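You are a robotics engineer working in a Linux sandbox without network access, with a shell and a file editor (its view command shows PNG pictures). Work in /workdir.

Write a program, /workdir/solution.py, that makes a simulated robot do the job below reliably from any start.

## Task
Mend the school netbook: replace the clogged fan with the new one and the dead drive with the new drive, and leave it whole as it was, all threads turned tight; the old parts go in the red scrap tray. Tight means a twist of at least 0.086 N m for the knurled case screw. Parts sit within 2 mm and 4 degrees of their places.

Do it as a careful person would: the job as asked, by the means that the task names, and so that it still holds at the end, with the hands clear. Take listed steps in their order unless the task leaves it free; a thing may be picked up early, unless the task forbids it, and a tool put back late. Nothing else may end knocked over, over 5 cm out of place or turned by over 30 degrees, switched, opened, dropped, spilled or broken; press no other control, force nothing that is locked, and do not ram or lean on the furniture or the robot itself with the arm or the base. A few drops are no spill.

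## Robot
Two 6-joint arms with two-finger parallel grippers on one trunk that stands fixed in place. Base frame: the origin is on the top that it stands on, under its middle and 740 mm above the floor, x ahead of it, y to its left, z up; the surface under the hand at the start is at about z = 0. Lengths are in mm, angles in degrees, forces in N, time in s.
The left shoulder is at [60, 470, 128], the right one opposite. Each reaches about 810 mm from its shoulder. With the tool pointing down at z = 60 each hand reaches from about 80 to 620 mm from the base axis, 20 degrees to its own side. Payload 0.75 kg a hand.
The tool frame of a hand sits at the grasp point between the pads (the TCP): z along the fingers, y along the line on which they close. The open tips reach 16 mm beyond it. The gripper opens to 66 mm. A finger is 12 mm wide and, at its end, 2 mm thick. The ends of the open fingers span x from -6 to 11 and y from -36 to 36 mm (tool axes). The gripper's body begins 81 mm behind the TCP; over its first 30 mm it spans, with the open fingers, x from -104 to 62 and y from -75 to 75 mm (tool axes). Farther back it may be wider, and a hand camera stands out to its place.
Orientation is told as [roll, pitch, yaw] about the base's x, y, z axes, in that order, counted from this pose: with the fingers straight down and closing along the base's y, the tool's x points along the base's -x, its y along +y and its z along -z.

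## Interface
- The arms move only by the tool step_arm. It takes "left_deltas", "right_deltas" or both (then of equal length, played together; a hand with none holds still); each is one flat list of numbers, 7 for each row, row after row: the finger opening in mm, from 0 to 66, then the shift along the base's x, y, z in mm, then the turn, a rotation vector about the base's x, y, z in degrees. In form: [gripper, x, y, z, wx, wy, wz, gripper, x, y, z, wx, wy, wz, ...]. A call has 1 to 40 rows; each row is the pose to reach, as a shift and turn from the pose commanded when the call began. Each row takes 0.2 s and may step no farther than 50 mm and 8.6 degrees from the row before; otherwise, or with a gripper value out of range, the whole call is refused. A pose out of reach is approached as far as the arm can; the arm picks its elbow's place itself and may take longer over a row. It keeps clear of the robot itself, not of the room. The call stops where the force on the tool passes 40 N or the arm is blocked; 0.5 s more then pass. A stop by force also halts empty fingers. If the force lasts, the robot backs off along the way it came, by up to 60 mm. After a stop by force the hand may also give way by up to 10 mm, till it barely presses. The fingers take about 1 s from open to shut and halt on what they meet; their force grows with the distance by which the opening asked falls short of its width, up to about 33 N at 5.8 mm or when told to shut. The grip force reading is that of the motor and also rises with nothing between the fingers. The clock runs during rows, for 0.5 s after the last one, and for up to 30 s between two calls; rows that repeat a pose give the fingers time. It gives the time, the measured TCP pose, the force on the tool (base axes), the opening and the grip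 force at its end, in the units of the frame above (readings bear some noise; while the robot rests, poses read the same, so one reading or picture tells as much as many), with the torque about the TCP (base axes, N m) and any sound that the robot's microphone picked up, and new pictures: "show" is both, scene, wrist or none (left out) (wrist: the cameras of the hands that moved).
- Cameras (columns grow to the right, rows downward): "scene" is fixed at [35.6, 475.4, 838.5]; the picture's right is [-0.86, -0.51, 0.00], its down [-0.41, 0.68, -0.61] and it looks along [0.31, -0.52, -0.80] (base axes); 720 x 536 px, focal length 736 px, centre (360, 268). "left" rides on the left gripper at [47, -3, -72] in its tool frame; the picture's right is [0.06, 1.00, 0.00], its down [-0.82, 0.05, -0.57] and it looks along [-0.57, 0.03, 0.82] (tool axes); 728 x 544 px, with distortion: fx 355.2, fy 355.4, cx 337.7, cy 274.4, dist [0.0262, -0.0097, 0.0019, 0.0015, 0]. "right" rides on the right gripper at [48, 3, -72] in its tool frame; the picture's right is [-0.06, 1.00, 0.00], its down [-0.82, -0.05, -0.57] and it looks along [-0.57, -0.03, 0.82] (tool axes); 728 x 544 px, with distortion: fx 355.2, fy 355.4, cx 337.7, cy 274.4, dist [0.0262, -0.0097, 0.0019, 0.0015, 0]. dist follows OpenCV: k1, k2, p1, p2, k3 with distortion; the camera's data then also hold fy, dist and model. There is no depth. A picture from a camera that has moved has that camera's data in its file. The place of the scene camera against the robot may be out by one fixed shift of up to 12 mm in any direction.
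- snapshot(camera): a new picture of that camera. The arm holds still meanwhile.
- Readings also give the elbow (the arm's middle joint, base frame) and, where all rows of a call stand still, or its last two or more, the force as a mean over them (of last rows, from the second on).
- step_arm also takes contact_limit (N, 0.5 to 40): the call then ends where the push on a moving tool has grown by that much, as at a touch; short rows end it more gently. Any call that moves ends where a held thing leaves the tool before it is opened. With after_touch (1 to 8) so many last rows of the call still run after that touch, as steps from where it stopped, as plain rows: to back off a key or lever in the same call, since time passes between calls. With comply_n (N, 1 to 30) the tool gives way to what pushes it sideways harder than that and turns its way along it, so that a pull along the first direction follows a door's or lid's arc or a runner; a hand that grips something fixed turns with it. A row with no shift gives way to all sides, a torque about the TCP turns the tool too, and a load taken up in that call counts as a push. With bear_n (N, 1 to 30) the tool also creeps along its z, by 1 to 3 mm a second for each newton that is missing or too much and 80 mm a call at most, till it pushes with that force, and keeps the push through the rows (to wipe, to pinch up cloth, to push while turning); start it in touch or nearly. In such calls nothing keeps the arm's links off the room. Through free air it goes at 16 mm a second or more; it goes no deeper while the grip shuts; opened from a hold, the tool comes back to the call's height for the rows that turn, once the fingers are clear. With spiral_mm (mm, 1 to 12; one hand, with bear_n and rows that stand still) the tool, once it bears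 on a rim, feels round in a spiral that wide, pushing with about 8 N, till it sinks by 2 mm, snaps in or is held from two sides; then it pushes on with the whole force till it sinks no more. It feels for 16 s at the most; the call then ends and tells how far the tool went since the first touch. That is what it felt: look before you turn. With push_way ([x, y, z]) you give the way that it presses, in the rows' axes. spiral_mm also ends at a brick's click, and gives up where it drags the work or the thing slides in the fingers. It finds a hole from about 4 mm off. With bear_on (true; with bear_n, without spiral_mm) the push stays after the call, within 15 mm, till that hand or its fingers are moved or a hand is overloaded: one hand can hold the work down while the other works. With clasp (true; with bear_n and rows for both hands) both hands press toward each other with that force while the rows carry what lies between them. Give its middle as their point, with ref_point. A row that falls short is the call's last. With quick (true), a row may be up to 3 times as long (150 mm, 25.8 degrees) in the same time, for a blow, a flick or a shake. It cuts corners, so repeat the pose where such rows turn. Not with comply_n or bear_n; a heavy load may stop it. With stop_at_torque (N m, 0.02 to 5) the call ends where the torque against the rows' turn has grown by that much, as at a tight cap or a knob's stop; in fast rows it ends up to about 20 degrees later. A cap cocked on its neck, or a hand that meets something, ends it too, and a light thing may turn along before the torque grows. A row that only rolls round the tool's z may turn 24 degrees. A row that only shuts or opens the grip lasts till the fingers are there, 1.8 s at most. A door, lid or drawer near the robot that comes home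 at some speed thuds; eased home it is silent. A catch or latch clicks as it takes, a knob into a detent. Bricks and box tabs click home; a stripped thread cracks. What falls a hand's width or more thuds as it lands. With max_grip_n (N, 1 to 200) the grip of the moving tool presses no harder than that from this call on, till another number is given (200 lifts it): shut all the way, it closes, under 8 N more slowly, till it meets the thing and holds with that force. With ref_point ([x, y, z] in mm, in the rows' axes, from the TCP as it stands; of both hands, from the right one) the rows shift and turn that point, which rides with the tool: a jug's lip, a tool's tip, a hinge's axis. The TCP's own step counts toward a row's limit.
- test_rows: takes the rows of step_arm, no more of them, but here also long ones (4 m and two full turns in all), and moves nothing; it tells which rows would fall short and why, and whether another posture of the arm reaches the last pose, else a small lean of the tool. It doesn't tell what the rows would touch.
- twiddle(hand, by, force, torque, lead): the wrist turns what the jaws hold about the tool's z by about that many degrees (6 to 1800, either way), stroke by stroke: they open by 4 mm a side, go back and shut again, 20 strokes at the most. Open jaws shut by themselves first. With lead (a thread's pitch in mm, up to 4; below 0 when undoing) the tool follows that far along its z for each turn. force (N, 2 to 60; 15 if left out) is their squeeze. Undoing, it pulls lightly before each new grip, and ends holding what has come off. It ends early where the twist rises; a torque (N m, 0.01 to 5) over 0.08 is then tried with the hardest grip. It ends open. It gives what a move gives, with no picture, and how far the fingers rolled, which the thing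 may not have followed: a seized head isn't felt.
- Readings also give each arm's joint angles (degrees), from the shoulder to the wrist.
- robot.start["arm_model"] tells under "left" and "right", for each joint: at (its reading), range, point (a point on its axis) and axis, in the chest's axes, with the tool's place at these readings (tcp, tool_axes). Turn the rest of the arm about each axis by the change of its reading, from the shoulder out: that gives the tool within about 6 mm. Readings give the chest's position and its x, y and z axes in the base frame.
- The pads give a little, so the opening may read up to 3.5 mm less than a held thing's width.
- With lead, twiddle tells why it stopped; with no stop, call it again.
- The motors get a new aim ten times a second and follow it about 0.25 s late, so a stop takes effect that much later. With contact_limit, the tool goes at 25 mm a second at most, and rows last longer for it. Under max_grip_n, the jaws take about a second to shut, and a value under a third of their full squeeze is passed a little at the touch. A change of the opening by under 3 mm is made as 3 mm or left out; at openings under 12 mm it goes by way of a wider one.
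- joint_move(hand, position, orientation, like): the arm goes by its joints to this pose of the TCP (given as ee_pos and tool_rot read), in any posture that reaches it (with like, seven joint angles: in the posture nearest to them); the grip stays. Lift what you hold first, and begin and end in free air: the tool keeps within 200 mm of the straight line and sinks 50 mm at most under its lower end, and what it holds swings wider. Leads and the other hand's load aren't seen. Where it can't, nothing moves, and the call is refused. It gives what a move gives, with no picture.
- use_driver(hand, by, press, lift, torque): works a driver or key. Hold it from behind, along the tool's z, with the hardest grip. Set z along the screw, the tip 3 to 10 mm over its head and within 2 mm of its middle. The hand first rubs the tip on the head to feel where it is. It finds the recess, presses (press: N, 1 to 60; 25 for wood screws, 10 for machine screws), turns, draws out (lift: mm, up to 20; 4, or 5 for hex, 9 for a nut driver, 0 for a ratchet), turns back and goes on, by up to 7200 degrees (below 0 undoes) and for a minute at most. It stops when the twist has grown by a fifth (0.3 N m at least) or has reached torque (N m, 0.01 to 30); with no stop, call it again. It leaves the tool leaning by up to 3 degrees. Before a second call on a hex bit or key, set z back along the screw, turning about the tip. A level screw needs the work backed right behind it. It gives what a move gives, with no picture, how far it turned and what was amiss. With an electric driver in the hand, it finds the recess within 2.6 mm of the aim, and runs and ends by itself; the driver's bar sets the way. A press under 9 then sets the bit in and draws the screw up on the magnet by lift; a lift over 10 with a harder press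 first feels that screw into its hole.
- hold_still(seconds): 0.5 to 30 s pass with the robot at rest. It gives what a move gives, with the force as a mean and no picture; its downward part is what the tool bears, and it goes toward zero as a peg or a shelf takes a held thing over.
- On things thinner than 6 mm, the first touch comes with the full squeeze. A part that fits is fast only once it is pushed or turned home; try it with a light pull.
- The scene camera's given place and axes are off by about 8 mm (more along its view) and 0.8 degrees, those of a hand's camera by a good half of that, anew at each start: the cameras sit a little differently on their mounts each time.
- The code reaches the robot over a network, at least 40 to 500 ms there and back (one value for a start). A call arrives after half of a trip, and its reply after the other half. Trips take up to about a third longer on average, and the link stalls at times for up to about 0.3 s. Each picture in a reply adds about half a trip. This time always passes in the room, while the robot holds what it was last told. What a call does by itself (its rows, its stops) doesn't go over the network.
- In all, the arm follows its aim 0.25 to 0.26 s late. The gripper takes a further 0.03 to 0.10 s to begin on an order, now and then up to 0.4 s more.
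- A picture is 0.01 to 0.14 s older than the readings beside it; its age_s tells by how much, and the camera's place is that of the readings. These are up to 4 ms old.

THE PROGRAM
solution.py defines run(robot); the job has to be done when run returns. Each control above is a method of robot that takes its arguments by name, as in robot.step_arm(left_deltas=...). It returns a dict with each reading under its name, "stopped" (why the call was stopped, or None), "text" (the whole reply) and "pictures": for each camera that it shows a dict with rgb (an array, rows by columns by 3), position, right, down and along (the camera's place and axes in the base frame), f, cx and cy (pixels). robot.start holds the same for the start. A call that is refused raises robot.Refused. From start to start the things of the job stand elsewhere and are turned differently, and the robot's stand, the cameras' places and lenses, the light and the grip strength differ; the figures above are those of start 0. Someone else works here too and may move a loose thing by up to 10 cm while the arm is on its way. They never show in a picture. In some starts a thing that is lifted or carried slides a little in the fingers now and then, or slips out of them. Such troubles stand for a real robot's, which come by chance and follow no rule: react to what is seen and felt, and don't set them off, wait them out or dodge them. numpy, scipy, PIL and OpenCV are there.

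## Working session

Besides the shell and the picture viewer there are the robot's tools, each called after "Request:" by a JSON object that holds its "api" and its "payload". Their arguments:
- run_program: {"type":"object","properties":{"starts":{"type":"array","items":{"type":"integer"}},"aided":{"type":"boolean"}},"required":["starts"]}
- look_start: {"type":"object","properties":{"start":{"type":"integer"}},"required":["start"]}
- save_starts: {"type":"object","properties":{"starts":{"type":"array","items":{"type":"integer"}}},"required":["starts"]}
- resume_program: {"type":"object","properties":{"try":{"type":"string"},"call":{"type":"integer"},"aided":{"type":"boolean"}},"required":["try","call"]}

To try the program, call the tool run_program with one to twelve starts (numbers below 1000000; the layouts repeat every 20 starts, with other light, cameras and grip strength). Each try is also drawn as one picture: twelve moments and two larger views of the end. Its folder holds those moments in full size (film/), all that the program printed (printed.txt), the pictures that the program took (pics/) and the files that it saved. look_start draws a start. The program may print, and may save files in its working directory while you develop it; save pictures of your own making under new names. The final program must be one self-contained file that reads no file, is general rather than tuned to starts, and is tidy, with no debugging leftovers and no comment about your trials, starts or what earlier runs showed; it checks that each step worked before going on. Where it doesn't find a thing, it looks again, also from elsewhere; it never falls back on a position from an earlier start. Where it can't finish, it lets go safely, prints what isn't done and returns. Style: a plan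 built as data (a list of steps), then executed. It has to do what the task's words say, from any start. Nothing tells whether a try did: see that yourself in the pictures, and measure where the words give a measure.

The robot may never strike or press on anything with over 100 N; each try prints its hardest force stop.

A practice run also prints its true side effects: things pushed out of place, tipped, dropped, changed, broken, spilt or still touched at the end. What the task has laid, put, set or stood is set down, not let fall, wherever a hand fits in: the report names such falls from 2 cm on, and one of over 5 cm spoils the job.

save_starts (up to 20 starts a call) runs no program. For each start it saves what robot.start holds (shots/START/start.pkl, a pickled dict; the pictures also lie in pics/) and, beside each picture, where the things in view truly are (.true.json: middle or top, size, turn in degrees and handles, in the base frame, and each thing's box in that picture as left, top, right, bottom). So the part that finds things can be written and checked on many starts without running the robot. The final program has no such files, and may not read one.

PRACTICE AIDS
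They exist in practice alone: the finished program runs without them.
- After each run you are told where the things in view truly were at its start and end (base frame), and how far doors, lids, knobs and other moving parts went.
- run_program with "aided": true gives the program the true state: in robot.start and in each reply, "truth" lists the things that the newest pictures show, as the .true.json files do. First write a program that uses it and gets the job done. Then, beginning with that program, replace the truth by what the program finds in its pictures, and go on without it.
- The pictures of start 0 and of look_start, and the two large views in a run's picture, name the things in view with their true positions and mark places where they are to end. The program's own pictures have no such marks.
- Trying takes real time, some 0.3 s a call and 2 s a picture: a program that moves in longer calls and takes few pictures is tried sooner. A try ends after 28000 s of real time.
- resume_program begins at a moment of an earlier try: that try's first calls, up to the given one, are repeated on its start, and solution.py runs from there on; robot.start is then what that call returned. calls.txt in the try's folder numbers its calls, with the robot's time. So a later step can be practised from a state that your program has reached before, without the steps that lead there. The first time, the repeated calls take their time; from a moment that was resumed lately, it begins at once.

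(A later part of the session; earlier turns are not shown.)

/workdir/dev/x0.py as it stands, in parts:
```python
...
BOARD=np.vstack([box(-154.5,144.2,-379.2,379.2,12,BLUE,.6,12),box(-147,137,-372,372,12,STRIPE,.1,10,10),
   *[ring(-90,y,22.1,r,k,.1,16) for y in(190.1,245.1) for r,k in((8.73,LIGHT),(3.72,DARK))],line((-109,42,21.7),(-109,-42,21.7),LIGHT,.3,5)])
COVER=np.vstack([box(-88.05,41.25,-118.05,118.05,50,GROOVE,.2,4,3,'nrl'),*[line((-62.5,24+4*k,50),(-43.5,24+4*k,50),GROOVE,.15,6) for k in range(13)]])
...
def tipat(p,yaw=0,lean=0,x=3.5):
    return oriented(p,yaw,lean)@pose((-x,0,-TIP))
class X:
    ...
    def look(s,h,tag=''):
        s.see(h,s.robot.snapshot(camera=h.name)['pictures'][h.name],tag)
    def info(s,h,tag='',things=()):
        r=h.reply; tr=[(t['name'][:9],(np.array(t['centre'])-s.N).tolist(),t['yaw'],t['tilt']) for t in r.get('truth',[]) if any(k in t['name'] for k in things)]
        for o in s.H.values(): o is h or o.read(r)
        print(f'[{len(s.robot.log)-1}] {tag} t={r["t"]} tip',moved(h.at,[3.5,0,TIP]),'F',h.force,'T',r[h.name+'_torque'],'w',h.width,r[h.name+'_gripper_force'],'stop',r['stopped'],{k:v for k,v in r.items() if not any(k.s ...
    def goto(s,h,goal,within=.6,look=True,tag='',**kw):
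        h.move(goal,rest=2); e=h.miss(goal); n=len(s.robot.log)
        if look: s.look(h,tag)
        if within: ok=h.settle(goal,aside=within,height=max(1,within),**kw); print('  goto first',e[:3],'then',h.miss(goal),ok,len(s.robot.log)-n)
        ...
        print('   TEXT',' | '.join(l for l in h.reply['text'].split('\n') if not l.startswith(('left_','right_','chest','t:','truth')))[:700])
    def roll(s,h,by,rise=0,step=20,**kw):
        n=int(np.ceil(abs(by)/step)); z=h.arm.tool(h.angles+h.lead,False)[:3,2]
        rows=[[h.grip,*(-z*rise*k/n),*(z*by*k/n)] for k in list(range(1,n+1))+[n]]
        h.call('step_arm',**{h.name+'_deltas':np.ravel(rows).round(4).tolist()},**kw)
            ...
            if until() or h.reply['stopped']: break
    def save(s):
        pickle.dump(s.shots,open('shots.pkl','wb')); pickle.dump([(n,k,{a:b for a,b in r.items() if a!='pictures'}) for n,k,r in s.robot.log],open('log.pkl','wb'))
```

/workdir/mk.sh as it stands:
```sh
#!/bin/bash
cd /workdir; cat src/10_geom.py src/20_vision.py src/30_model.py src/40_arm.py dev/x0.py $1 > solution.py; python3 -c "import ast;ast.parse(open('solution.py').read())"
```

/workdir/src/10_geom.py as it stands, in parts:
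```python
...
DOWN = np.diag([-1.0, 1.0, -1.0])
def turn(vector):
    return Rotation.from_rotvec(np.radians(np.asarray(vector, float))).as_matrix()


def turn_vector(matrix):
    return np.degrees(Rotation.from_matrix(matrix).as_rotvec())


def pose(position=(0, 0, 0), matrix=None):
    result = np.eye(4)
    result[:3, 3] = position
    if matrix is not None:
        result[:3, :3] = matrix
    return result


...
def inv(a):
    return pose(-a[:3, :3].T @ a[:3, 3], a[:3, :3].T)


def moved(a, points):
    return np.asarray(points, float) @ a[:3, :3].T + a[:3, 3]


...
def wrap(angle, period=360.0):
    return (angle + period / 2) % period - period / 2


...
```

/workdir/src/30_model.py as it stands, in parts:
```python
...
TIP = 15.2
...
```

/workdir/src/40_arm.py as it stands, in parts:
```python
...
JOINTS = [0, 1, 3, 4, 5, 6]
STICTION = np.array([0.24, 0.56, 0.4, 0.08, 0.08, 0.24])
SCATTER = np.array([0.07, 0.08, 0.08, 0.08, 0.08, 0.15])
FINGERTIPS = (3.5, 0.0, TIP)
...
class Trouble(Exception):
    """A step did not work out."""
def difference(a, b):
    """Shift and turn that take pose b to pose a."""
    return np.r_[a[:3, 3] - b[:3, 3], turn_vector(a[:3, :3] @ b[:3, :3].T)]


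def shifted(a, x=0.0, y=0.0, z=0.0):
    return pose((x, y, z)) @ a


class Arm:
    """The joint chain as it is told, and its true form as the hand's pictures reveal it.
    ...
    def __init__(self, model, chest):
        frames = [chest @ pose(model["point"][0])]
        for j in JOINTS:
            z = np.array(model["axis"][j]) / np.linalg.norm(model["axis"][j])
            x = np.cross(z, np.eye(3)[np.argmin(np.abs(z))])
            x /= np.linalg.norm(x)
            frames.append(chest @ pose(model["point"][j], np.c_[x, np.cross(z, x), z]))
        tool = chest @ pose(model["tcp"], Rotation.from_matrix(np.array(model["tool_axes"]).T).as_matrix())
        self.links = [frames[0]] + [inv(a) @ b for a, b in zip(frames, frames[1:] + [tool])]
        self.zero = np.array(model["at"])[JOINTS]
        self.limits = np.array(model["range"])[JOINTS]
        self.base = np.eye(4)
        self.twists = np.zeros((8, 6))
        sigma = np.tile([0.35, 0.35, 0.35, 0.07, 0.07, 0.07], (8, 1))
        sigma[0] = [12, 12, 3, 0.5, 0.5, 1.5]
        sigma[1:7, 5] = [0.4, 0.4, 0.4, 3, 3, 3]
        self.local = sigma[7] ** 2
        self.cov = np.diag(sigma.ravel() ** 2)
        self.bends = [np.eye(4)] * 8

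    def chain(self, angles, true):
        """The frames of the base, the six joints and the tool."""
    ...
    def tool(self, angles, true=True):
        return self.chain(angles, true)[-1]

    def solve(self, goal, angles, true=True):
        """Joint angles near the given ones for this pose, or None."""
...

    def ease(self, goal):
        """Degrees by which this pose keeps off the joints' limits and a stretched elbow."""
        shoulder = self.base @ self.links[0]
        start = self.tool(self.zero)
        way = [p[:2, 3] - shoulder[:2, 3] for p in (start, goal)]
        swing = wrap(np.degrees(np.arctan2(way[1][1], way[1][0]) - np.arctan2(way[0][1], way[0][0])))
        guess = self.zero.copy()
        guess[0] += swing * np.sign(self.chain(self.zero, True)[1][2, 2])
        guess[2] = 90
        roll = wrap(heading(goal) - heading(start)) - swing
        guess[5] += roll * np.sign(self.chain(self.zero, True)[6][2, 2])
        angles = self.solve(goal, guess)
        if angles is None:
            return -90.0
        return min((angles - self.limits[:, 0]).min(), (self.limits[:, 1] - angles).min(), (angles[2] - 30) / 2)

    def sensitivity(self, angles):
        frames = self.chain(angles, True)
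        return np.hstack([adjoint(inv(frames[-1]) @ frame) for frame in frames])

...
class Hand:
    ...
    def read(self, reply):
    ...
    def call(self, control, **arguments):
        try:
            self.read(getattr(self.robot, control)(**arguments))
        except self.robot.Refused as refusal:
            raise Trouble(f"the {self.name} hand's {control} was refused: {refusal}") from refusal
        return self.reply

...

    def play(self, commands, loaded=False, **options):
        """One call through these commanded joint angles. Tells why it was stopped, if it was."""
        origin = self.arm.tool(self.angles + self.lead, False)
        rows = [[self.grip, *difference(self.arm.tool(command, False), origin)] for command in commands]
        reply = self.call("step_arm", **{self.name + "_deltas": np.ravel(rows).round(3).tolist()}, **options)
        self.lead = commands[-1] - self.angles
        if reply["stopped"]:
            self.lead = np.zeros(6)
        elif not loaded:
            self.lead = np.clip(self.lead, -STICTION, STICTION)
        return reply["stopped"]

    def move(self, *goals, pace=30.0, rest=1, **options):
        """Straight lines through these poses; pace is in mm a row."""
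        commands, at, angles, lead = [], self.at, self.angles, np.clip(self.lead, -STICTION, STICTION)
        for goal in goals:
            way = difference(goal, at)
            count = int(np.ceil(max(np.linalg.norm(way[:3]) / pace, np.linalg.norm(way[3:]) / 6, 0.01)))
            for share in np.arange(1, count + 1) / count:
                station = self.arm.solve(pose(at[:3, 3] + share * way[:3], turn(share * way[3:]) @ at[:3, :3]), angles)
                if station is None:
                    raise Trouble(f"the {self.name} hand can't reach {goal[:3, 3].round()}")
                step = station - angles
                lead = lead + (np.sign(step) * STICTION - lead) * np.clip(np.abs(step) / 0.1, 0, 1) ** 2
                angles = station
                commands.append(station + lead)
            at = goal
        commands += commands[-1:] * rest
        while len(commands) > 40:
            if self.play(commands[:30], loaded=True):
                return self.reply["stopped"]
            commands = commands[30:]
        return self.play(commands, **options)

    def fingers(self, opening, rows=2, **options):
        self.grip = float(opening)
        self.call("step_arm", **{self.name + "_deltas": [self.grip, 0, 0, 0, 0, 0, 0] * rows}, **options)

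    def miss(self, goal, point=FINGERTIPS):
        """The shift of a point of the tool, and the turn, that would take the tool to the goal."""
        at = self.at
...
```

```bash
cd /workdir && python3 - <<'E'
import pickle,numpy as np
np.set_printoptions(precision=1,suppress=True,linewidth=170)
for run,rng in(('007',range(37,52)),('008',range(33,48))):
    L=pickle.load(open(f'runs/{run}_start3/log.pkl','rb'))
    for i in rng:
        n,k,r=L[i]
        if 'right_deltas' not in k: continue
        print(i,np.array(k['right_deltas'][-6:]),r['right_ee_pos'],r['right_tool_rot'],r['right_ft_force'],r['right_joint angles'],[l for l in r['text'].split('\n') if not l.startswith(('left','right','chest','t:','truth'))])
L=pickle.load(open(f'runs/008_start3/log.pkl','rb'))
import collections
c=collections.Counter(l[:110] for n,k,r in L for l in r['text'].split('\n') if not l.startswith(('left','right','chest','t:','truth','picture')))
for l,n in c.most_common(14): print(n,l)
E
```

```text
37 [0 0 0 0 0 0] [410.3, -66.3, 69.3] [-6.7, 18.7, -98.0] [2.4, 0.5, 3.8] [42.8, 32.4, 0.0, 75.4, 19.1, 63.0, 132.3] []
38 [ 1.4 -1.7  6.8  0.2 -0.3 -0.4] [410.4, -66.4, 69.3] [-6.7, 18.7, -98.0] [-3.1, -2.3, -4.5] [42.8, 32.5, 0.0, 75.4, 19.1, 63.0, 132.3] []
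39 [-0. -0.  3. -0. -0.  0.] [410.4, -66.6, 69.4] [-6.8, 18.6, -98.0] [-3.8, -2.1, -8.2] [42.8, 32.5, 0.0, 75.3, 19.1, 63.2, 132.3] []
40 [-0. -0.  3. -0. -0.  0.] [410.4, -66.7, 70.2] [-6.8, 18.4, -97.9] [-2.5, -1.0, -9.8] [42.8, 32.5, 0.0, 75.1, 19.0, 63.6, 132.3] []
41 [-0. -0.  3. -0. -0.  0.] [410.4, -66.9, 70.2] [-6.9, 18.4, -97.9] [-0.1, 0.6, -10.4] [42.7, 32.5, 0.0, 75.1, 19.0, 63.6, 132.3] []
42 [-0. -0.  3. -0. -0.  0.] [410.4, -67.2, 70.7] [-6.9, 18.3, -97.9] [-0.9, 0.1, -11.5] [42.7, 32.5, 0.0, 74.9, 18.9, 63.9, 132.4] []
43 [-0. -0.  3. -0. -0.  0.] [410.4, -67.6, 72.6] [-7.1, 18.0, -98.0] [-0.8, -0.9, -13.5] [42.7, 32.5, 0.0, 74.5, 18.8, 64.5, 132.7] []
44 [-0. -0.  3. -0. -0.  0.] [410.4, -67.9, 73.9] [-7.2, 17.9, -98.1] [0.6, 1.7, -11.5] [42.7, 32.5, 0.0, 74.2, 18.7, 65.0, 132.9] []
45 [-0. -0.  3. -0. -0.  0.] [410.5, -67.9, 75.6] [-7.3, 17.8, -98.0] [3.0, 3.5, -11.8] [42.7, 32.5, 0.0, 73.9, 18.6, 65.5, 132.9] []
46 [-0. -0.  3. -0. -0.  0.] [410.5, -68.1, 76.4] [-7.3, 17.7, -97.9] [7.6, 6.5, -12.3] [42.7, 32.5, 0.0, 73.7, 18.6, 65.8, 132.9] []
47 [-0. -0.  3. -0. -0.  0.] [410.4, -68.5, 79.0] [-7.4, 17.5, -97.8] [5.2, 5.1, -15.1] [42.7, 32.5, 0.0, 73.2, 18.4, 66.5, 133.0] []
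48 [-0. -0.  3. -0. -0.  0.] [410.6, -68.6, 82.9] [-7.7, 17.3, -97.8] [5.9, 5.1, -11.8] [42.6, 32.5, 0.0, 72.5, 18.4, 67.5, 133.3] ['heard: pop']
49 [-0. -0.  3. -0. -0.  0.] [410.3, -69.1, 84.4] [-7.8, 17.2, -97.7] [5.4, 4.5, -11.7] [42.6, 32.4, 0.0, 72.2, 18.3, 68.0, 133.3] []
50 [-0. -0.  3. -0. -0.  0.] [410.4, -69.4, 87.0] [-7.9, 17.0, -97.7] [4.5, 3.6, -10.3] [42.6, 32.4, 0.0, 71.7, 18.2, 68.7, 133.5] []
33 [0 0 0 0 0 0] [409.3, -60.1, 69.0] [-5.0, 6.0, -96.3] [-5.7, -5.6, 0.9] [46.7, 39.5, 0.0, 61.1, 7.8, 77.7, 141.2] []
34 [-0.  0.  3.  0.  0.  0.] [409.4, -60.1, 69.0] [-5.0, 6.0, -96.3] [-7.3, -9.3, -4.1] [46.7, 39.5, 0.0, 61.0, 7.8, 77.8, 141.2] []
35 [-0.1 -0.   3.   0.   0.   0. ] [409.4, -60.2, 69.1] [-5.1, 5.9, -96.4] [-4.3, -4.3, -5.4] [46.7, 39.6, 0.0, 60.9, 7.8, 77.9, 141.2] []
36 [-0.1  0.1  3.   0.1 -0.1  0.1] [409.4, -60.3, 69.1] [-5.2, 5.8, -96.3] [-5.4, -5.9, -8.5] [46.7, 39.7, 0.0, 60.7, 7.8, 78.2, 141.2] []
37 [-0.1  0.1  2.9  0.2 -0.2  0. ] [409.4, -60.7, 69.4] [-5.2, 5.6, -96.3] [-7.4, -6.1, -12.2] [46.7, 39.7, 0.0, 60.5, 7.7, 78.5, 141.2] []
38 [-0.1  0.5  2.9  0.4 -0.2  0. ] [409.4, -60.8, 69.5] [-5.2, 5.6, -96.3] [-4.4, -5.0, -11.5] [46.7, 39.7, 0.0, 60.5, 7.7, 78.5, 141.2] []
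39 [-0.2  0.6  2.9  0.4 -0.2  0. ] [409.4, -60.8, 69.5] [-5.2, 5.6, -96.3] [9.1, 10.1, -7.8] [46.7, 39.7, 0.0, 60.5, 7.7, 78.5, 141.2] []
40 [-0.2  0.6  2.9  0.4 -0.2  0. ] [409.4, -60.8, 69.4] [-5.2, 5.6, -96.3] [13.9, 15.1, -5.2] [46.7, 39.7, 0.0, 60.6, 7.7, 78.5, 141.2] []
41 [-0.2  0.6  3.   0.4 -0.2  0. ] [409.4, -60.8, 69.5] [-5.2, 5.6, -96.3] [4.9, 4.6, -10.5] [46.7, 39.7, 0.0, 60.6, 7.7, 78.5, 141.2] []
42 [-0.2  0.6  3.   0.4 -0.2  0. ] [409.4, -60.9, 69.6] [-5.2, 5.7, -96.3] [13.8, 15.1, -9.3] [46.7, 39.6, 0.0, 60.7, 7.8, 78.4, 141.2] []
43 [-0.2  0.6  3.   0.3 -0.2  0. ] [409.4, -60.9, 69.8] [-5.2, 5.7, -96.3] [9.2, 10.1, -13.0] [46.7, 39.6, 0.0, 60.7, 7.8, 78.4, 141.2] []
44 [-0.2  0.6  3.   0.3 -0.2  0. ] [409.1, -61.1, 70.1] [-5.1, 5.9, -96.3] [17.6, 16.8, -10.3] [46.7, 39.4, 0.0, 61.0, 7.8, 78.1, 141.2] []
45 [ 0.1  0.8  3.   0.1 -0.1  0. ] [409.1, -61.1, 70.4] [-5.1, 5.9, -96.3] [8.3, 6.9, -15.2] [46.7, 39.3, 0.0, 61.0, 7.8, 78.1, 141.2] []
46 [ 0.   0.8  3.   0.1 -0.1  0. ] [408.5, -61.2, 84.1] [-4.8, 6.5, -96.3] [0.9, -1.1, -8.3] [46.7, 38.1, 0.0, 60.6, 7.9, 79.0, 141.3] ['heard: pop']
47 [ 0.6  0.8  3.1 -0.5  0.3  0.2] [405.5, -57.6, 92.1] [-5.0, 6.6, -95.7] [-2.9, -4.7, -8.1] [47.1, 38.1, 0.0, 59.1, 8.1, 80.7, 141.3] []
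50 taken
1 heard: pop
```

```bash
cd /workdir && python3 - <<'E'
import pickle,numpy as np
np.set_printoptions(precision=1,suppress=True,linewidth=170)
for run,rng in(('007',range(50,68)),('008',range(46,60))):
    L=pickle.load(open(f'runs/{run}_start3/log.pkl','rb'))
    for i in rng:
        n,k,r=L[i]
        if 'right_deltas' not in k: continue
        print(i,len(k['right_deltas'])//7,np.array(k['right_deltas'][-6:]),r['right_ee_pos'],r['right_tool_rot'],r['right_ft_force'],r['right_joint angles'],r['right_width'])
E
python3 - <<'E'
import pickle
st=pickle.load(open('/workdir/shots/3/start.pkl','rb'))
print([k for k in st]); print({k:v for k,v in st['arm_model']['right'].items()})
E
```

```text
50 2 [-0. -0.  3. -0. -0.  0.] [410.4, -69.4, 87.0] [-7.9, 17.0, -97.7] [4.5, 3.6, -10.3] [42.6, 32.4, 0.0, 71.7, 18.2, 68.7, 133.5] 53.7
55 2 [ 0.   2.2  8.2  0.5 -0.6  0.1] [407.3, -68.7, 95.8] [-8.2, 16.9, -97.8] [1.0, 0.4, -8.6] [42.8, 31.8, 0.0, 71.1, 18.2, 70.1, 134.1] 53.7
57 12 [-153.9 -249.     7.2    2.6   -1.7   -1. ] [254.7, -310.3, 127.2] [-5.2, 21.9, -98.0] [6.9, 4.4, -2.3] [22.4, -22.0, 0.0, 135.0, 24.4, 62.6, 108.8] 53.7
59 5 [  0.1  -2.7 -69.1  -1.3   1.3  -0.5] [254.4, -314.6, 61.0] [-5.7, 21.1, -98.4] [1.0, -0.8, 0.1] [21.9, -14.1, 0.0, 142.6, 28.4, 49.2, 100.8] 53.7
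61 2 [ 4.   1.6 -2.2 -0.7  0.6 -0.2] [254.0, -314.2, 57.1] [-6.7, 20.5, -98.9] [-6.6, -2.6, 0.4] [22.0, -12.9, 0.0, 142.4, 28.3, 49.2, 101.1] 53.7
62 2 [ 3.1  0.6  0.7 -0.  -0.5 -0. ] [255.1, -314.6, 55.9] [-6.6, 20.1, -98.6] [-5.7, -1.9, -4.0] [22.1, -12.5, 0.0, 142.2, 27.9, 49.1, 101.3] 53.7
63 2 [ 2.2  1.2  1.7  0.2 -0.2 -0.4] [258.4, -313.3, 58.0] [-6.4, 20.2, -98.6] [-7.6, -1.7, -3.3] [22.2, -12.3, 0.0, 141.5, 27.7, 49.3, 101.6] 53.7
64 5 [0 0 0 0 0 0] [262.8, -311.7, 54.2] [-5.9, 20.5, -99.2] [0.9, 1.1, 3.6] [22.1, -11.3, 0.0, 141.5, 28.4, 47.7, 101.3] 53.7
65 2 [0 0 0 0 0 0] [264.4, -311.8, 54.1] [-5.5, 20.7, -99.3] [1.4, 0.4, 0.4] [22.1, -11.3, 0.0, 141.6, 28.5, 47.2, 101.3] 65.6
66 3 [-6.6 -0.2 40.   0.   0.   1.2] [254.0, -312.7, 86.0] [-6.3, 20.1, -98.1] [0.2, -1.3, -5.8] [22.8, -16.9, 0.0, 139.2, 25.2, 55.5, 105.7] 65.6
46 2 [ 0.   0.8  3.   0.1 -0.1  0. ] [408.5, -61.2, 84.1] [-4.8, 6.5, -96.3] [0.9, -1.1, -8.3] [46.7, 38.1, 0.0, 60.6, 7.9, 79.0, 141.3] 53.7
47 2 [ 0.6  0.8  3.1 -0.5  0.3  0.2] [405.5, -57.6, 92.1] [-5.0, 6.6, -95.7] [-2.9, -4.7, -8.1] [47.1, 38.1, 0.0, 59.1, 8.1, 80.7, 141.3] 53.7
48 2 [  2.8  -7.6 -15.1  -2.3   1.9  -0.9] [406.4, -62.3, 89.7] [-5.8, 5.1, -96.2] [-10.6, -10.6, -4.2] [46.8, 38.8, 0.0, 58.2, 7.8, 82.4, 141.7] 53.7
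51 12 [-157.4 -248.7    5.     1.6   -0.9   -0.9] [253.0, -309.4, 101.9] [-4.8, 7.2, -97.1] [6.5, 5.1, -3.6] [32.9, -15.5, 0.0, 131.9, 9.7, 63.0, 125.3] 53.7
52 4 [ -0.1   0.6 -46.   -0.5   0.1  -0.3] [253.7, -310.2, 60.4] [-4.3, 7.2, -98.0] [1.1, 1.0, 1.6] [33.0, -11.0, 0.0, 136.9, 10.4, 53.0, 124.4] 53.7
54 2 [ 1.  -0.  -4.4 -0.3  0.2  0.4] [253.5, -310.7, 55.7] [-4.4, 7.0, -97.6] [-0.6, 0.1, -0.3] [33.0, -10.3, 0.0, 137.2, 10.4, 52.2, 123.9] 53.7
55 7 [ -1.2  -1.3 -12.9  -0.6   0.6  -0.1] [252.5, -310.6, 47.8] [-4.8, 6.7, -97.5] [-3.3, -4.3, 17.7] [33.0, -8.9, 0.0, 137.8, 10.6, 51.0, 123.5] 53.7
56 2 [0 0 0 0 0 0] [253.9, -309.2, 44.9] [-4.5, 6.8, -97.4] [1.5, -0.4, 4.2] [33.2, -8.4, 0.0, 137.8, 10.6, 50.0, 123.5] 65.6
57 3 [ 5.6  0.9 51.1  0.9 -1.1 -0.4] [254.1, -309.5, 88.2] [-4.9, 6.9, -97.4] [-0.6, -0.5, -5.4] [32.9, -13.7, 0.0, 133.2, 9.8, 60.1, 125.1] 65.6
59 16 [ 20.  153.5  38.2  -0.4  -4.7  91.1] [276.5, -159.8, 127.2] [-1.5, 5.8, -6.6] [-6.2, -6.1, -2.0] [52.8, 9.1, 0.0, 98.2, 4.4, 77.0, 58.1] 65.6
['stopped', 'text', 't', 'left_ee_pos', 'left_tool_rot', 'left_ft_force', 'left_torque', 'left_width', 'left_gripper_force', 'left_joint angles', 'left_elbow', 'right_ee_pos', 'right_tool_rot', 'right_ft_force', 'right_torque', 'right_width', 'right_gripper_force', 'right_joint angles', 'right_elbow', 'chest position', 'chest axes', 'pictures', 'arm_model']
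{'at': [39.63, 3.16, 0.0, 85.45, 0.06, 92.57, 39.33], 'range': [[-175.0, 175.0], [-104.0, 70.0], [0.0, 0.0], [2.0, 178.0], [-175.0, 175.0], [-105.0, 126.0], [-175.0, 175.0]], 'point': [[60.0, -470.0, -48.0], [60.0, -470.0, 0.0], [60.0, -470.0, 0.0], [118.5, -421.5, 296.3], [272.5, -294.0, 301.1], [349.5, -230.2, 303.6], [347.8, -231.5, 198.8]], 'axis': [[0.0, 0.0, 1.0], [-0.6378, 0.7702, 0.0], [0.0, 0.0, 0.0], [-0.6378, 0.7702, 0.0], [0.7699, 0.6377, 0.0242], [-0.6379, 0.7701, 0.0011], [-0.0166, -0.0124, -0.9998]], 'slides': [False, False, False, False, False, False, False], 'tcp': [346.3, -232.7, 103.9], 'tool_axes': [[-0.9999, -0.0044, 0.0158], [-0.0046, 0.9999, -0.0123], [-0.0158, -0.0124, -0.9998]]}
```

```bash
cd /workdir
cat > dev/k11.py <<'E'
import os; os.environ['PARTS']='10,20,30,40'
from lib import *
for run in sys.argv[1:]:
  L=pickle.load(open(f'runs/{run}/log.pkl','rb')); st=L[0][2]
  for h in('left','right'):
    arm=Arm(st['arm_model'][h],pose(st['chest position'],np.array(st['chest axes']).T))
    def rd(r): return pose(r[h+'_ee_pos'],Rotation.from_euler('xyz',r[h+'_tool_rot'],degrees=True).as_matrix()@DOWN)
    C=rd(st); q=arm.zero; rows=[]; seg=0
    for i,(n,k,r) in enumerate(L[1:],1):
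        if h+'_deltas' not in k: continue
        D=np.reshape(k[h+'_deltas'],(-1,7))[:,1:]; C0=C; q0=q
        q=arm.solve(rd(r),np.array(r[h+'_joint angles'])[JOINTS],False)
        if q is None: q=q0; continue
        C=pose(C0[:3,3]+D[-1,:3],turn(D[-1,3:])@C0[:3,:3]); c=arm.solve(C,q,False)
        if r['stopped'] or 'bear_n' in k or c is None or np.abs(c-q).max()>6: C=rd(r); seg+=1; continue
        k2=len(D)-1
        while k2>0 and np.allclose(D[k2],D[-1]): k2-=1
        P=pose(C0[:3,3]+D[k2,:3],turn(D[k2,3:])@C0[:3,:3]) if not np.allclose(D[k2],D[-1]) else C0
        cp=arm.solve(P,c,False)
        if cp is None or r[h+'_gripper_force']>28: continue
        sh=arm.links[0][:2,3]; rows.append((seg,np.linalg.norm(C[:2,3]-sh)/1000,c-q,c-cp,q-q0))
    print(run,h,'segs',seg,len(rows))
    for j in range(6):
        R=[x for x in rows if abs(x[4][j])>.7 and x[3][j]*x[4][j]>0 and abs(x[3][j])>.3]
        if len(R)<10: continue
        s=np.array([np.sign(x[3][j]) for x in R]); re=np.array([x[1] for x in R])-.45; e=np.array([x[2][j] for x in R]); S=np.array([x[0] for x in R])
        A=np.c_[s,s*re,re,(S[:,None]==np.unique(S))*1.]; p=np.linalg.lstsq(A,e,rcond=None)[0]
        print('  j',j+1,'n',len(R),'w',p[0].round(2),'dw/m',p[1].round(2),'sag/m',p[2].round(2),'res',(e-A@p).std().round(2))
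E
python3 dev/k11.py 008_start3 003_start1 003_start3 003_start8
```

```text
008_start3 left segs 34 119
  j 1 n 10 w 0.42 dw/m -0.28 sag/m -3.27 res 0.19
  j 2 n 13 w 0.79 dw/m 4.01 sag/m -3.11 res 0.23
  j 3 n 14 w 0.93 dw/m 1.59 sag/m 4.02 res 0.3
  j 5 n 18 w 0.29 dw/m 11.54 sag/m 6.49 res 0.26
  j 6 n 17 w 0.46 dw/m -6.39 sag/m -19.65 res 0.29
008_start3 right segs 0 108
  j 2 n 17 w 0.73 dw/m 0.22 sag/m -7.4 res 0.3
  j 3 n 18 w 0.44 dw/m -0.87 sag/m 4.55 res 0.45
  j 5 n 22 w 0.07 dw/m -2.45 sag/m -3.0 res 0.72
  j 6 n 19 w 0.38 dw/m 3.97 sag/m 0.13 res 0.36
003_start1 left segs 2 104
  j 1 n 26 w -0.02 dw/m -3.04 sag/m 5.18 res 0.37
  j 2 n 30 w 0.38 dw/m -0.61 sag/m -0.38 res 0.32
  j 3 n 51 w 0.39 dw/m -0.85 sag/m 2.13 res 0.57
  j 4 n 31 w 0.56 dw/m 5.95 sag/m -6.44 res 0.59
  j 5 n 55 w 0.12 dw/m 0.49 sag/m -2.1 res 0.7
  j 6 n 48 w 0.3 dw/m -1.18 sag/m 1.37 res 0.6
003_start1 right segs 0 106
  j 1 n 25 w 0.38 dw/m 1.06 sag/m 1.27 res 0.4
  j 2 n 38 w 0.66 dw/m 2.06 sag/m -2.54 res 0.29
  j 3 n 52 w 0.55 dw/m 1.12 sag/m -4.22 res 0.34
  j 4 n 35 w 0.28 dw/m -1.26 sag/m -0.94 res 0.56
  j 5 n 56 w 0.19 dw/m 0.59 sag/m 4.61 res 0.35
  j 6 n 46 w 0.24 dw/m 1.43 sag/m 1.55 res 0.46
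003_start3 left segs 4 102
  j 1 n 16 w 0.12 dw/m 1.83 sag/m -0.34 res 0.31
  j 2 n 26 w 0.81 dw/m -1.24 sag/m -6.23 res 0.43
  j 3 n 45 w 0.52 dw/m -3.21 sag/m 3.96 res 0.75
  j 4 n 28 w 0.59 dw/m 1.15 sag/m 5.98 res 0.94
  j 5 n 53 w 0.13 dw/m -1.41 sag/m -4.98 res 0.86
  j 6 n 32 w 0.23 dw/m 0.49 sag/m -2.53 res 0.74
003_start3 right segs 0 106
  j 1 n 25 w 0.31 dw/m 0.66 sag/m -1.49 res 0.35
  j 2 n 31 w 0.77 dw/m 1.27 sag/m -4.75 res 0.3
  j 3 n 50 w 0.41 dw/m -0.23 sag/m -3.49 res 0.34
  j 4 n 32 w -0.16 dw/m -6.11 sag/m 3.45 res 0.52
  j 5 n 64 w 0.12 dw/m 0.38 sag/m 3.11 res 0.47
  j 6 n 44 w 0.01 dw/m -2.49 sag/m -0.52 res 0.58
003_start8 left segs 6 100
  j 1 n 24 w 0.32 dw/m 0.13 sag/m 1.05 res 0.4
  j 2 n 33 w 0.53 dw/m -0.56 sag/m -1.93 res 0.42
  j 3 n 41 w 0.57 dw/m 0.78 sag/m -3.72 res 0.73
  j 4 n 28 w 0.35 dw/m 5.31 sag/m -7.56 res 0.87
  j 5 n 48 w 0.38 dw/m 3.01 sag/m 5.68 res 0.93
  j 6 n 41 w 0.32 dw/m -0.71 sag/m 2.87 res 0.79
003_start8 right segs 8 98
  j 1 n 22 w 0.52 dw/m 3.53 sag/m -1.7 res 0.51
  j 2 n 29 w 0.6 dw/m -0.67 sag/m -2.93 res 0.47
  j 3 n 43 w 0.45 dw/m -0.27 sag/m 1.21 res 0.66
  j 4 n 35 w -0.01 dw/m 2.25 sag/m -9.96 res 1.0
  j 5 n 48 w 0.23 dw/m 0.83 sag/m 3.31 res 0.94
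  j 6 n 39 w 0.35 dw/m -0.26 sag/m -1.05 res 0.83
```

```bash
cd /workdir && python3 - <<'E'
s=open('src/40_arm.py').read()
s=s.replace("STICTION = np.array([0.24, 0.56, 0.4, 0.08, 0.08, 0.24])\n","STIFFNESS = np.array([0.75, 4.6, 3.96, 0.18, 0.65, 0.18])\n")
s=s.replace('''    def sensitivity(self, angles):''','''    def effect(self, angles, point):
        """Shift of a point of the tool, and turn of the tool, for a degree of each joint."""
        frames = np.array(self.chain(angles, True))
        axes, levers = frames[1:7, :3, 2], moved(frames[-1], point) - frames[1:7, :3, 3]
        return np.vstack([np.cross(axes, levers).T * np.pi / 180, axes.T])

    def stiction(self, angles):
        """How far each command has to lead its joint before the joint follows."""
        reach = np.linalg.norm(self.tool(angles, False)[:2, 3] - self.links[0][:2, 3])
        return np.array([0.28, 0.0016 * max(reach, 300), 0.48, 0.12, 0.1, 0.35])

    def sensitivity(self, angles):''')
i=s.index('    def play(self')
s=s[:i]+'''    def play(self, commands, loaded=False, **options):
        """One call through these commanded joint angles. Tells why it was stopped, if it was."""
        origin = self.arm.tool(self.angles + self.lead, False)
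        rows = [[self.grip, *difference(self.arm.tool(command, False), origin)] for command in commands]
        reply = self.call("step_arm", **{self.name + "_deltas": np.ravel(rows).round(3).tolist()}, **options)
        self.lead = np.zeros(6) if reply["stopped"] else commands[-1] - self.angles
        if not loaded:
            self.lead = self.free_lead()
        return reply["stopped"]

    def free_lead(self):
        stiction = self.arm.stiction(self.angles)
        return np.clip(self.lead, -stiction, stiction)

    def easing(self, command):
        """Commands in short steps from the present one to this one, which is then held."""
        begin = self.angles + self.lead
        way = difference(self.arm.tool(command, False), self.arm.tool(begin, False))
        count = int(max(np.linalg.norm(way[:3]) / 12, np.linalg.norm(way[3:]) / 4)) + 1
        return [begin + (command - begin) * min(k / count, 1) for k in range(1, count + 2)]

    def move(self, *goals, pace=30.0, rest=1, **options):
        """Straight lines through these poses, rolling the way that the wrist has room for; pace is in mm a row."""
        commands, at, angles, lead = [], self.at, self.angles, self.free_lead()
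        for goal in goals:
            relative = at[:3, :3].T @ goal[:3, :3]
            roll = np.degrees(np.arctan2(relative[1, 0] - relative[0, 1], relative[0, 0] + relative[1, 1]))
            end = self.arm.posture(goal)
            if end is not None:
                roll += 360 * np.round((end[5] - angles[5]) * self.arm.spin / 360 - roll / 360)
            lean = turn_vector(relative @ turn((0, 0, -roll)))
            shift = goal[:3, 3] - at[:3, 3]
            count = int(np.ceil(max(np.linalg.norm(shift) / pace, np.hypot(np.linalg.norm(lean), roll) / 6.5, 0.01)))
            for share in np.arange(1, count + 1) / count:
                station = self.arm.solve(
                    pose(at[:3, 3] + share * shift, at[:3, :3] @ turn(share * lean) @ turn((0, 0, share * roll))), angles)
                if station is None:
                    raise Trouble(f"the {self.name} hand can't reach {goal[:3, 3].round()}")
                step = station - angles
                lead = lead + (np.sign(step) * self.arm.stiction(station) - lead) * np.clip(np.abs(step) / 0.1, 0, 1) ** 2
                angles = station
                commands.append(station + lead)
            at = goal
        commands = self.easing(commands[0])[:-1] + commands[1:] + commands[-1:] * rest if np.abs(
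            self.lead - self.free_lead()).max() > 0.3 else commands + commands[-1:] * rest
        while len(commands) > 40:
            if self.play(commands[:24], loaded=True):
                return self.reply["stopped"]
            commands = commands[24:]
        return self.play(commands, **options)

    def fingers(self, opening, rows=2, **options):
        self.grip = float(opening)
        self.call("step_arm", **{self.name + "_deltas": [self.grip, 0, 0, 0, 0, 0, 0] * rows}, **options)

    def relax(self):
        """Takes the leads back, so that the hand neither presses nor creeps."""
        self.play(self.easing(self.angles))

    def miss(self, goal, point=FINGERTIPS):
        """The shift of a point of the tool, and the turn, that would take the tool to the goal."""
        at = self.at
        return np.r_[moved(goal, point) - moved(at, point), difference(goal, at)[3:]]

    def nudge(self, goal, point, tolerance):
        """One small step, made with those joints that bring the most gain for their scatter."""
        effect = self.arm.effect(self.angles, point) / tolerance[:, None]
        wanted = self.miss(goal, point) / tolerance
        lead, stiction = self.free_lead(), self.arm.stiction(self.angles)
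        choices = []
        for used in itertools.product((0, 1), repeat=6):
            step = np.linalg.lstsq(effect * used, wanted, rcond=1e-6)[0] * used
            scatter = (SCATTER ** 2 + (0.1 * (np.sign(step) * stiction - lead)) ** 2) * used
            choices.append((((effect @ step - wanted) ** 2).sum() + 0.7 * (effect ** 2 @ scatter).sum(), step))
        step = min(choices[1:], key=lambda choice: choice[0])[1]
        return self.play(self.easing(self.angles + step + np.where(step != 0, np.sign(step) * stiction, 0.7 * lead)))

    def settle(self, goal, point=FINGERTIPS, aside=0.7, height=1.2, lean=1.0, twist=0.8, tries=14):
        """Corrects until a point of the tool is where it would be at the goal."""
        tolerance = np.array([aside, aside, height, lean, lean, twist])
        for count in range(tries + 1):
            miss = self.miss(goal, point) / tolerance
            worst = max(np.hypot(*miss[:2]), abs(miss[2]), np.hypot(*miss[3:5]), abs(miss[5]))
            if worst < 1 + 0.1 * max(0, count - tries / 2):
                return True
            far = np.abs(self.miss(goal, point)[:3]).max() > 6
            if count == tries or (self.move(goal, pace=10) if far else self.nudge(goal, point, tolerance)):
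                return False

    def strain(self, force, point=FINGERTIPS):
        """The leads with which a point of the tool exerts this force, the joints' stiction overcome."""
        lead = self.arm.effect(self.angles, point)[:3].T @ force * 0.18 / np.pi / STIFFNESS
        return lead + self.arm.stiction(self.angles) * np.clip(lead / 0.1, -1, 1)

    def exert(self, force, about=None, point=FINGERTIPS):
        """Pushes with this force on what the tool touches; it stays so until the hand is moved."""
        angles = self.angles if about is None else self.arm.solve(about, self.angles)
        return self.play(self.easing(angles + self.strain(np.asarray(force, float), point)), loaded=True)

    def roll(self, by, advance=0.0, step=20.0, **options):
        """Turns the tool about its own z, clockwise as the wrist sees it, while it advances along it."""
        count = int(np.ceil(abs(by) / step))
        axis = self.arm.tool(self.angles + self.lead, False)[:3, 2]
        rows = [[self.grip, *axis * advance * min(k / count, 1), *axis * by * min(k / count, 1)] for k in range(1, count + 2)]
        return self.call("step_arm", **{self.name + "_deltas": np.ravel(rows).round(4).tolist()}, **options)["stopped"]
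'''
i=s.index('    def ease(self'); j=s.index('    def effect(')
s=s[:i]+'''    def posture(self, goal):
        """The joint angles with the elbow up and the wrist unflipped that give this pose, or None."""
        way = [p[:2, 3] - (self.base @ self.links[0])[:2, 3] for p in (self.tool(self.zero), goal)]
        swing = wrap(np.degrees(np.arctan2(way[1][1], way[1][0]) - np.arctan2(way[0][1], way[0][0])))
        guess = np.array([self.zero[0] + swing * self.spin, 15, 90, 0, 75, 0])
        relative = self.tool(guess)[:3, :3].T @ goal[:3, :3]
        guess[5] = self.spin * np.degrees(np.arctan2(relative[1, 0] - relative[0, 1], relative[0, 0] + relative[1, 1]))
        angles = self.solve(goal, guess)
        if angles is not None:
            angles[5] = wrap(angles[5])
        return angles

'''+s[j:]
s=s.replace("        self.bends = [np.eye(4)] * 8\n","        self.bends = [np.eye(4)] * 8\n        self.spin = np.sign(frames[-1][:3, 2] @ tool[:3, 2])\n")
open('src/40_arm.py','w').write(s)
s=open('dev/x0.py').read()
i=s.index('    def roll'); j=s.index('    def save')
s=s[:i]+'''    def pull(s,h,rise,things=(),forces=(4,7,10,13,16,19,22,25,28,32,36)):
        g=h.at
        for f in forces:
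            h.exert((0,0,f),shifted(g,z=max(0,h.at[2,3]-g[2,3]))); s.info(h,f'pull {f} {-h.miss(g)}',things)
            if h.at[2,3]-g[2,3]>rise or h.reply['stopped']: break
        return g
'''+s[j:]
open('dev/x0.py','w').write(s)
E
cat > dev/t1.py <<'E'
import os; os.environ['PARTS']='10,20,30,40'
from lib import *
st=pickle.load(open('shots/3/start.pkl','rb'))
def oriented(p,yaw=0,lean=0): return pose(p,turn((lean,0,0))@turn((0,0,yaw))@DOWN)
for h in('left','right'):
    a=Arm(st['arm_model'][h],pose(st['chest position'],np.array(st['chest axes']).T)); print(h,a.spin,a.chain(a.zero,True)[1][:3,2],a.zero)
    s=1 if h=='left' else -1
    for p,y,l in(((277,100*s,70),0,0),((277,100*s,70),90*s,-10*s),((277,100*s,70),-90*s,0),((100,200*s,70),90*s,0),((400,-45*s,70),90*s,-20*s),((410,350*s,40),180,0)): print(p,y,l,a.posture(oriented(p,y,l)))
E
python3 dev/t1.py
cat > dev/x6.py <<'E'
def battery_out(x,L,R):
    L.move(oriented((-60,300,200)))
    x.goto(R,oriented((-40,-110,180),0),0); x.goto(R,oriented((20,-100,150),-60,10),0)
    x.goto(L,oriented((-30,180,160),45,-15),0); L.fingers(0)
    g=tipat((62,0,53.5),-90,6)
    x.goto(R,shifted(g,z=40),0); x.goto(R,shifted(g,z=13),.7)
    R.move(g,pace=3); R.settle(g); x.look(R,'at battery')
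    hd=tipat((18,98,51),90,-22)
    x.goto(L,shifted(hd,y=40,z=50),0); x.goto(L,shifted(hd,z=10),1.5)
    L.move(shifted(hd,z=1),pace=3); x.info(L,'above')
    L.exert((0,0,-4)); x.info(L,'touch'); L.exert((0,0,-16)); x.info(L,'bear',['school'])
    R.relax(); R.fingers(0); x.info(R,'shut',['battery'])
    R.held=(inv(R.at),[30,95,-100,100,30,64]); x.model=[BOARD,COVER]; x.occ=x.occ[:1]
    g=x.pull(R,12,['battery','school'])
    R.move(shifted(g,z=26)); x.look(R,'high')
    L.move(shifted(hd,z=20),shifted(hd,y=120,z=80)); x.info(L,'off',['school'])
    p=shifted(g,-152,-255,-20)
    x.goto(R,shifted(p,z=46),0,False); x.goto(R,shifted(p,z=8),1.5)
    R.move(shifted(p,z=-1),pace=2); x.info(R,'down',['battery']); R.relax()
    R.fingers(66); R.held=None; x.info(R,'open',['battery']); R.move(shifted(p,z=40)); x.look(R,'parked')
def atroll(h,p,q6):
    g=tipat(p,0,0,0); q=h.arm.posture(g)
    return g@pose(matrix=turn((0,0,(q6-q[5])*h.arm.spin)))
def unscrew(x,h,n,test=False):
    y=103*h.side
    h.move(oriented((-68,y,130),0)); h.fingers(34); x.look(h,'over')
    h.roll(150-h.angles[5]*h.arm.spin)
    g=atroll(h,(-68,y,53.5),150*h.arm.spin)
    x.goto(h,shifted(g,z=14),.8,lean=.7,twist=5); x.goto(h,g,.6,lean=.6,twist=5); h.relax()
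    for k in range(n):
        h.fingers(0); h.roll(-300,-.67)
        x.info(h,f'rolled {h.miss(g,(0,0,TIP))[:3]}',['screw','school'])
        if test and k==n-1:
            a=h.at; h.move(shifted(a,z=14),pace=2); x.info(h,'test',['screw','school']); x.look(h,'test'); h.move(shifted(a,z=4),pace=2); h.settle(shifted(a,z=4),lean=.7);h.move(a,pace=1); x.info(h,'back',['screw','school'])
        h.fingers(30); h.roll(300); x.look(h,'back'); g=shifted(g,z=.67*(k<5)); e=h.miss(g,(0,0,TIP)); n0=len(x.robot.log)
        h.settle(g,(0,0,TIP),lean=.8,aside=.9,height=1.5,twist=5); print('   drift',e,len(x.robot.log)-n0)
        if len(x.robot.log)>n0: h.relax()
    h.move(shifted(g,z=30),pace=5); x.look(h,'up'); h.move(oriented((-68,y*1.3,140),0)); x.look(h,'away'); h.move(oriented((-60,y*2.8,170),0))
def cover_off(x,L):
    L.fingers(36); g=tipat((-23.5,0,53),90,-8)
    x.goto(L,shifted(g,y=60,z=70),0); x.goto(L,shifted(g,z=14),.7); x.goto(L,g,.7); L.relax(); L.fingers(0); x.info(L,'shut',['cover'])
    g=x.pull(L,8,['cover','school','screw'],(2,3,4,6,8,10))
    x.model=[BOARD]; L.held=(inv(g),[-90,43,-120,120,45,65]); x.look(L,'lifted')
    L.move(shifted(g,z=18),pace=4); x.info(L,'up',['cover','screw','school']); x.look(L,'up'); x.robot.snapshot(camera='scene')
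    p=shifted(g,-206,250,-47)
    L.move(shifted(g,0,250,18),pace=15); x.look(L); L.move(shifted(p,z=45),pace=15); x.goto(L,shifted(p,z=12),1.5); x.info(L,'low',['cover','screw'])
    L.move(shifted(p,z=0),pace=2); L.exert((0,0,-2)); x.info(L,'down',['cover','screw']); L.relax(); L.fingers(40); L.held=None; L.move(shifted(p,z=50),pace=8); x.look(L,'parked'); x.info(L,'off',['cover','screw'])
    L.move(shifted(p,z=150)); x.look(L,'parked'); L.fingers(66)
def run(robot):
    x=X(robot); L,R=x.H['left'],x.H['right']
    try:
        battery_out(x,L,R)
        unscrew(x,R,8,True); unscrew(x,L,7)
        cover_off(x,L)
        x.robot.snapshot(camera='scene')
        for p,y,l in(((-20,100,150),0,0),((-20,60,110),45,-5),((-25,60,90),90,-5),((0,0,110),90,-15),((30,60,120),0,-10),((-25,40,100),-60,-5)): x.goto(L,oriented(p,y,l),0,tag='inside')
        L.move(oriented((-60,300,200)))
        for p,y,l in(((0,-60,150),0,0),((0,-50,100),0,0),((-25,-45,90),-90,0),((20,-30,110),-45,5),((-20,-40,110),90,0),((60,-20,110),-90,8),((60,-60,110),0,0),((-60,-60,110),130,0)): x.goto(R,oriented(p,y,l),0,tag='inside')
        x.info(R,'end',['']) 
    finally:
        x.save()
E
./mk.sh dev/x6.py
```

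```text
left -1.0 [ 0.  0. -1.] [ 53.03  22.83  57.94   0.03 100.57  52.62]
(277, 100, 70) 0 0 [59.57 19.18 94.84  0.05 66.   59.51]
(277, 100, 70) 90 -10 [ 57.06  14.42 102.78   6.69  54.53 143.53]
(277, 100, 70) -90 0 [ 59.58  19.2   94.81  -0.02  66.03 -30.45]
(100, 200, 70) 90 0 [ 81.55  -7.26 130.28   0.01  56.93 171.5 ]
(400, -45, 70) 90 -20 [ 52.7   47.88  47.37  12.85  69.06 139.71]
(410, 350, 40) 180 0 [  18.91   12.27  111.98   -0.01   55.71 -161.12]
right 1.0 [0. 0. 1.] [39.63  3.16 85.45  0.06 92.57 39.33]
(277, -100, 70) 0 0 [59.58 19.24 94.74  0.04 66.04 59.51]
(277, -100, 70) -90 10 [ 57.07  14.47 102.69   6.69  54.56 143.52]
(277, -100, 70) 90 0 [ 59.6   19.24  94.74  -0.03  66.05 -30.44]
(100, -200, 70) -90 0 [ 81.52  -7.22 130.22   0.01  56.94 171.45]
(400, 45, 70) -90 20 [ 52.71  47.98  47.19  12.84  69.13 139.72]
(410, -350, 40) 180 0 [  18.94   12.3   111.92   -0.02   55.73 -161.11]
```

Request:
{"api": "run_program", "payload": {"starts": [3], "aided": true}}

```text
start 3: the program crashed; ended at 532 s after 331 calls; force stops 3, the hardest at 41 N; side effects: nbk was pushed out of place; nbk is still touched; picture: runs/009_start3/film.png
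truly, at the start (base frame, mm): new fan middle [410.0, -245.0, 25.0], turned -90.0 degrees; new drive middle [410.0, -350.0, 24.0], turned -90.0 degrees; service cover middle [321.0, -45.0, 54.0], turned -90.0 degrees; knurled case screw middle [277.0, 58.0, 52.0], turned -90.0 degrees; knurled case screw middle [277.0, -148.0, 52.0], turned -90.0 degrees; long-life battery middle [407.0, -45.0, 47.0], turned -90.0 degrees; clogged fan middle [320.0, 5.0, 41.0], turned -90.0 degrees; scrap tray top [390.0, 215.0, 16.0], turned -90.0 degrees; red scrap tray middle [390.0, 215.0, 23.0], turned -90.0 degrees; school netbook middle [345.0, -45.0, 33.0], turned -90.0 degrees; blue work board middle [340.0, -45.0, 11.0], turned -90.0 degrees; netbook leaflet middle [610.0, -70.0, 133.0], turned -90.0 degrees
truly, at the end (base frame, mm): new fan middle [409.0, -245.0, 25.0], turned -90.0 degrees; new drive middle [409.0, -350.0, 24.0], turned -90.0 degrees; service cover middle [163.0, 35.0, 57.0], turned -110.0 degrees; knurled case screw middle [157.0, 146.0, 53.0], turned 147.0 degrees; knurled case screw middle [133.0, 387.0, 9.0], turned -81.0 degrees; long-life battery middle [252.0, -298.0, 27.0], turned -92.0 degrees; clogged fan middle [174.0, 80.0, 42.0], turned -115.0 degrees; scrap tray top [390.0, 215.0, 16.0], turned -90.0 degrees; blue work board middle [339.0, -45.0, 11.0], turned -90.0 degrees; school netbook middle [177.0, 24.0, 35.0], turned -115.0 degrees; red scrap tray middle [390.0, 215.0, 23.0], turned -90.0 degrees; netbook leaflet middle [610.0, -70.0, 133.0], turned -90.0 degrees
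e#46 parked left share 0.85/13 corr [ 0.  0.  0. -0. -0. -0.] tip [-229.78  248.62   54.37]
[298] off t=466.9 tip [-229.78  248.62   54.37] F [ 0.1  0.4 -5.3] T [-0.16, -0.01, -0.1] w 40.0 0.0 stop None {'stops so far': '3, the hardest at 41 N'} ('service c', [-182.0, 80.0, 58.0], -110.0, 8) ('knurled c', [-188.0, 191.0, 53.0], 147.0, 7) ('knurled c', [-212.0, 432.0, 9.0], -81.0, 90)
  see#47 parked left share 0.89/74 corr [-1.35 -0.28 -0.53 -0.02  0.19 -0.03] tip [-230.    246.44  151.64]
  see#48 inside left share 1.00/52 corr [ 0.2  -0.2  -0.03 -0.04 -0.04  0.01] tip [-23.6   99.89 127.37]
  see#49 inside left share 0.72/64 corr [-0.29  0.01 -0.34 -0.04  0.06  0.04] tip [-18.65  59.23  81.56]
  see#50 inside left share 0.52/109 corr [-0.1  -0.03 -0.19 -0.05  0.02  0.02] tip [-24.27  53.35  66.3 ]
  see#51 inside left share 0.16/73 corr [ 0.  0.  0.  0.  0. -0.] tip [-3.29 -8.97 90.44]
  see#52 inside left share 1.00/37 corr [-0.07  0.01 -0.06 -0.01  0.01  0.01] tip [ 25.63  58.17 103.2 ]
  see#53 inside left share 0.68/88 corr [-0.07 -0.01 -0.03 -0.01  0.01 -0.  ] tip [-24.42  44.84  87.14]
  see#54 inside right share 1.00/19 corr [ 0.  0.  0. -0.  0. -0.] tip [ -0.93 -60.71 127.85]
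  see#55 inside right share 1.00/9 corr [ 0.  0.  0. -0.  0.  0.] tip [ -3.6  -49.74  77.08]
  see#56 inside right share 0.37/52 corr [ 0.  0.  0. -0.  0.  0.] tip [-26.46 -42.45  68.64]
  see#57 inside right share 1.00/57 corr [ 0.27 -0.    0.23 -0.01 -0.04  0.01] tip [ 15.95 -24.94  92.32]
  see#58 inside right share 0.26/97 corr [ 0.  0.  0. -0. -0.  0.] tip [-18.05 -42.86  92.67]
  see#59 inside right share 0.86/37 corr [ 0.52 -0.02  0.25 -0.04 -0.04  0.07] tip [ 59.68 -15.49  90.65]
  see#60 inside right share 1.00/13 corr [ 0.  0.  0. -0.  0. -0.] tip [ 57.74 -58.97  86.26]
  see#61 inside right share 0.38/61 corr [ 0.  0.  0.  0. -0. -0.] tip [-55.2  -65.25  96.62]
Traceback (most recent call last):
  File "solution.py", line 745, in run
    x.info(R,'end',[''])
    ~~~~~~^^^^^^^^^^^^^^
  File "solution.py", line 670, in info
    r=h.reply; tr=[(t['name'][:9],(np.array(t['centre'])-s.N).tolist(),t['yaw'],t['tilt']) for t in r.get('truth',[]) if any(k in t['name'] for k in things)]
                                            ~^^^^^^^^^^
KeyError: 'centre'
```

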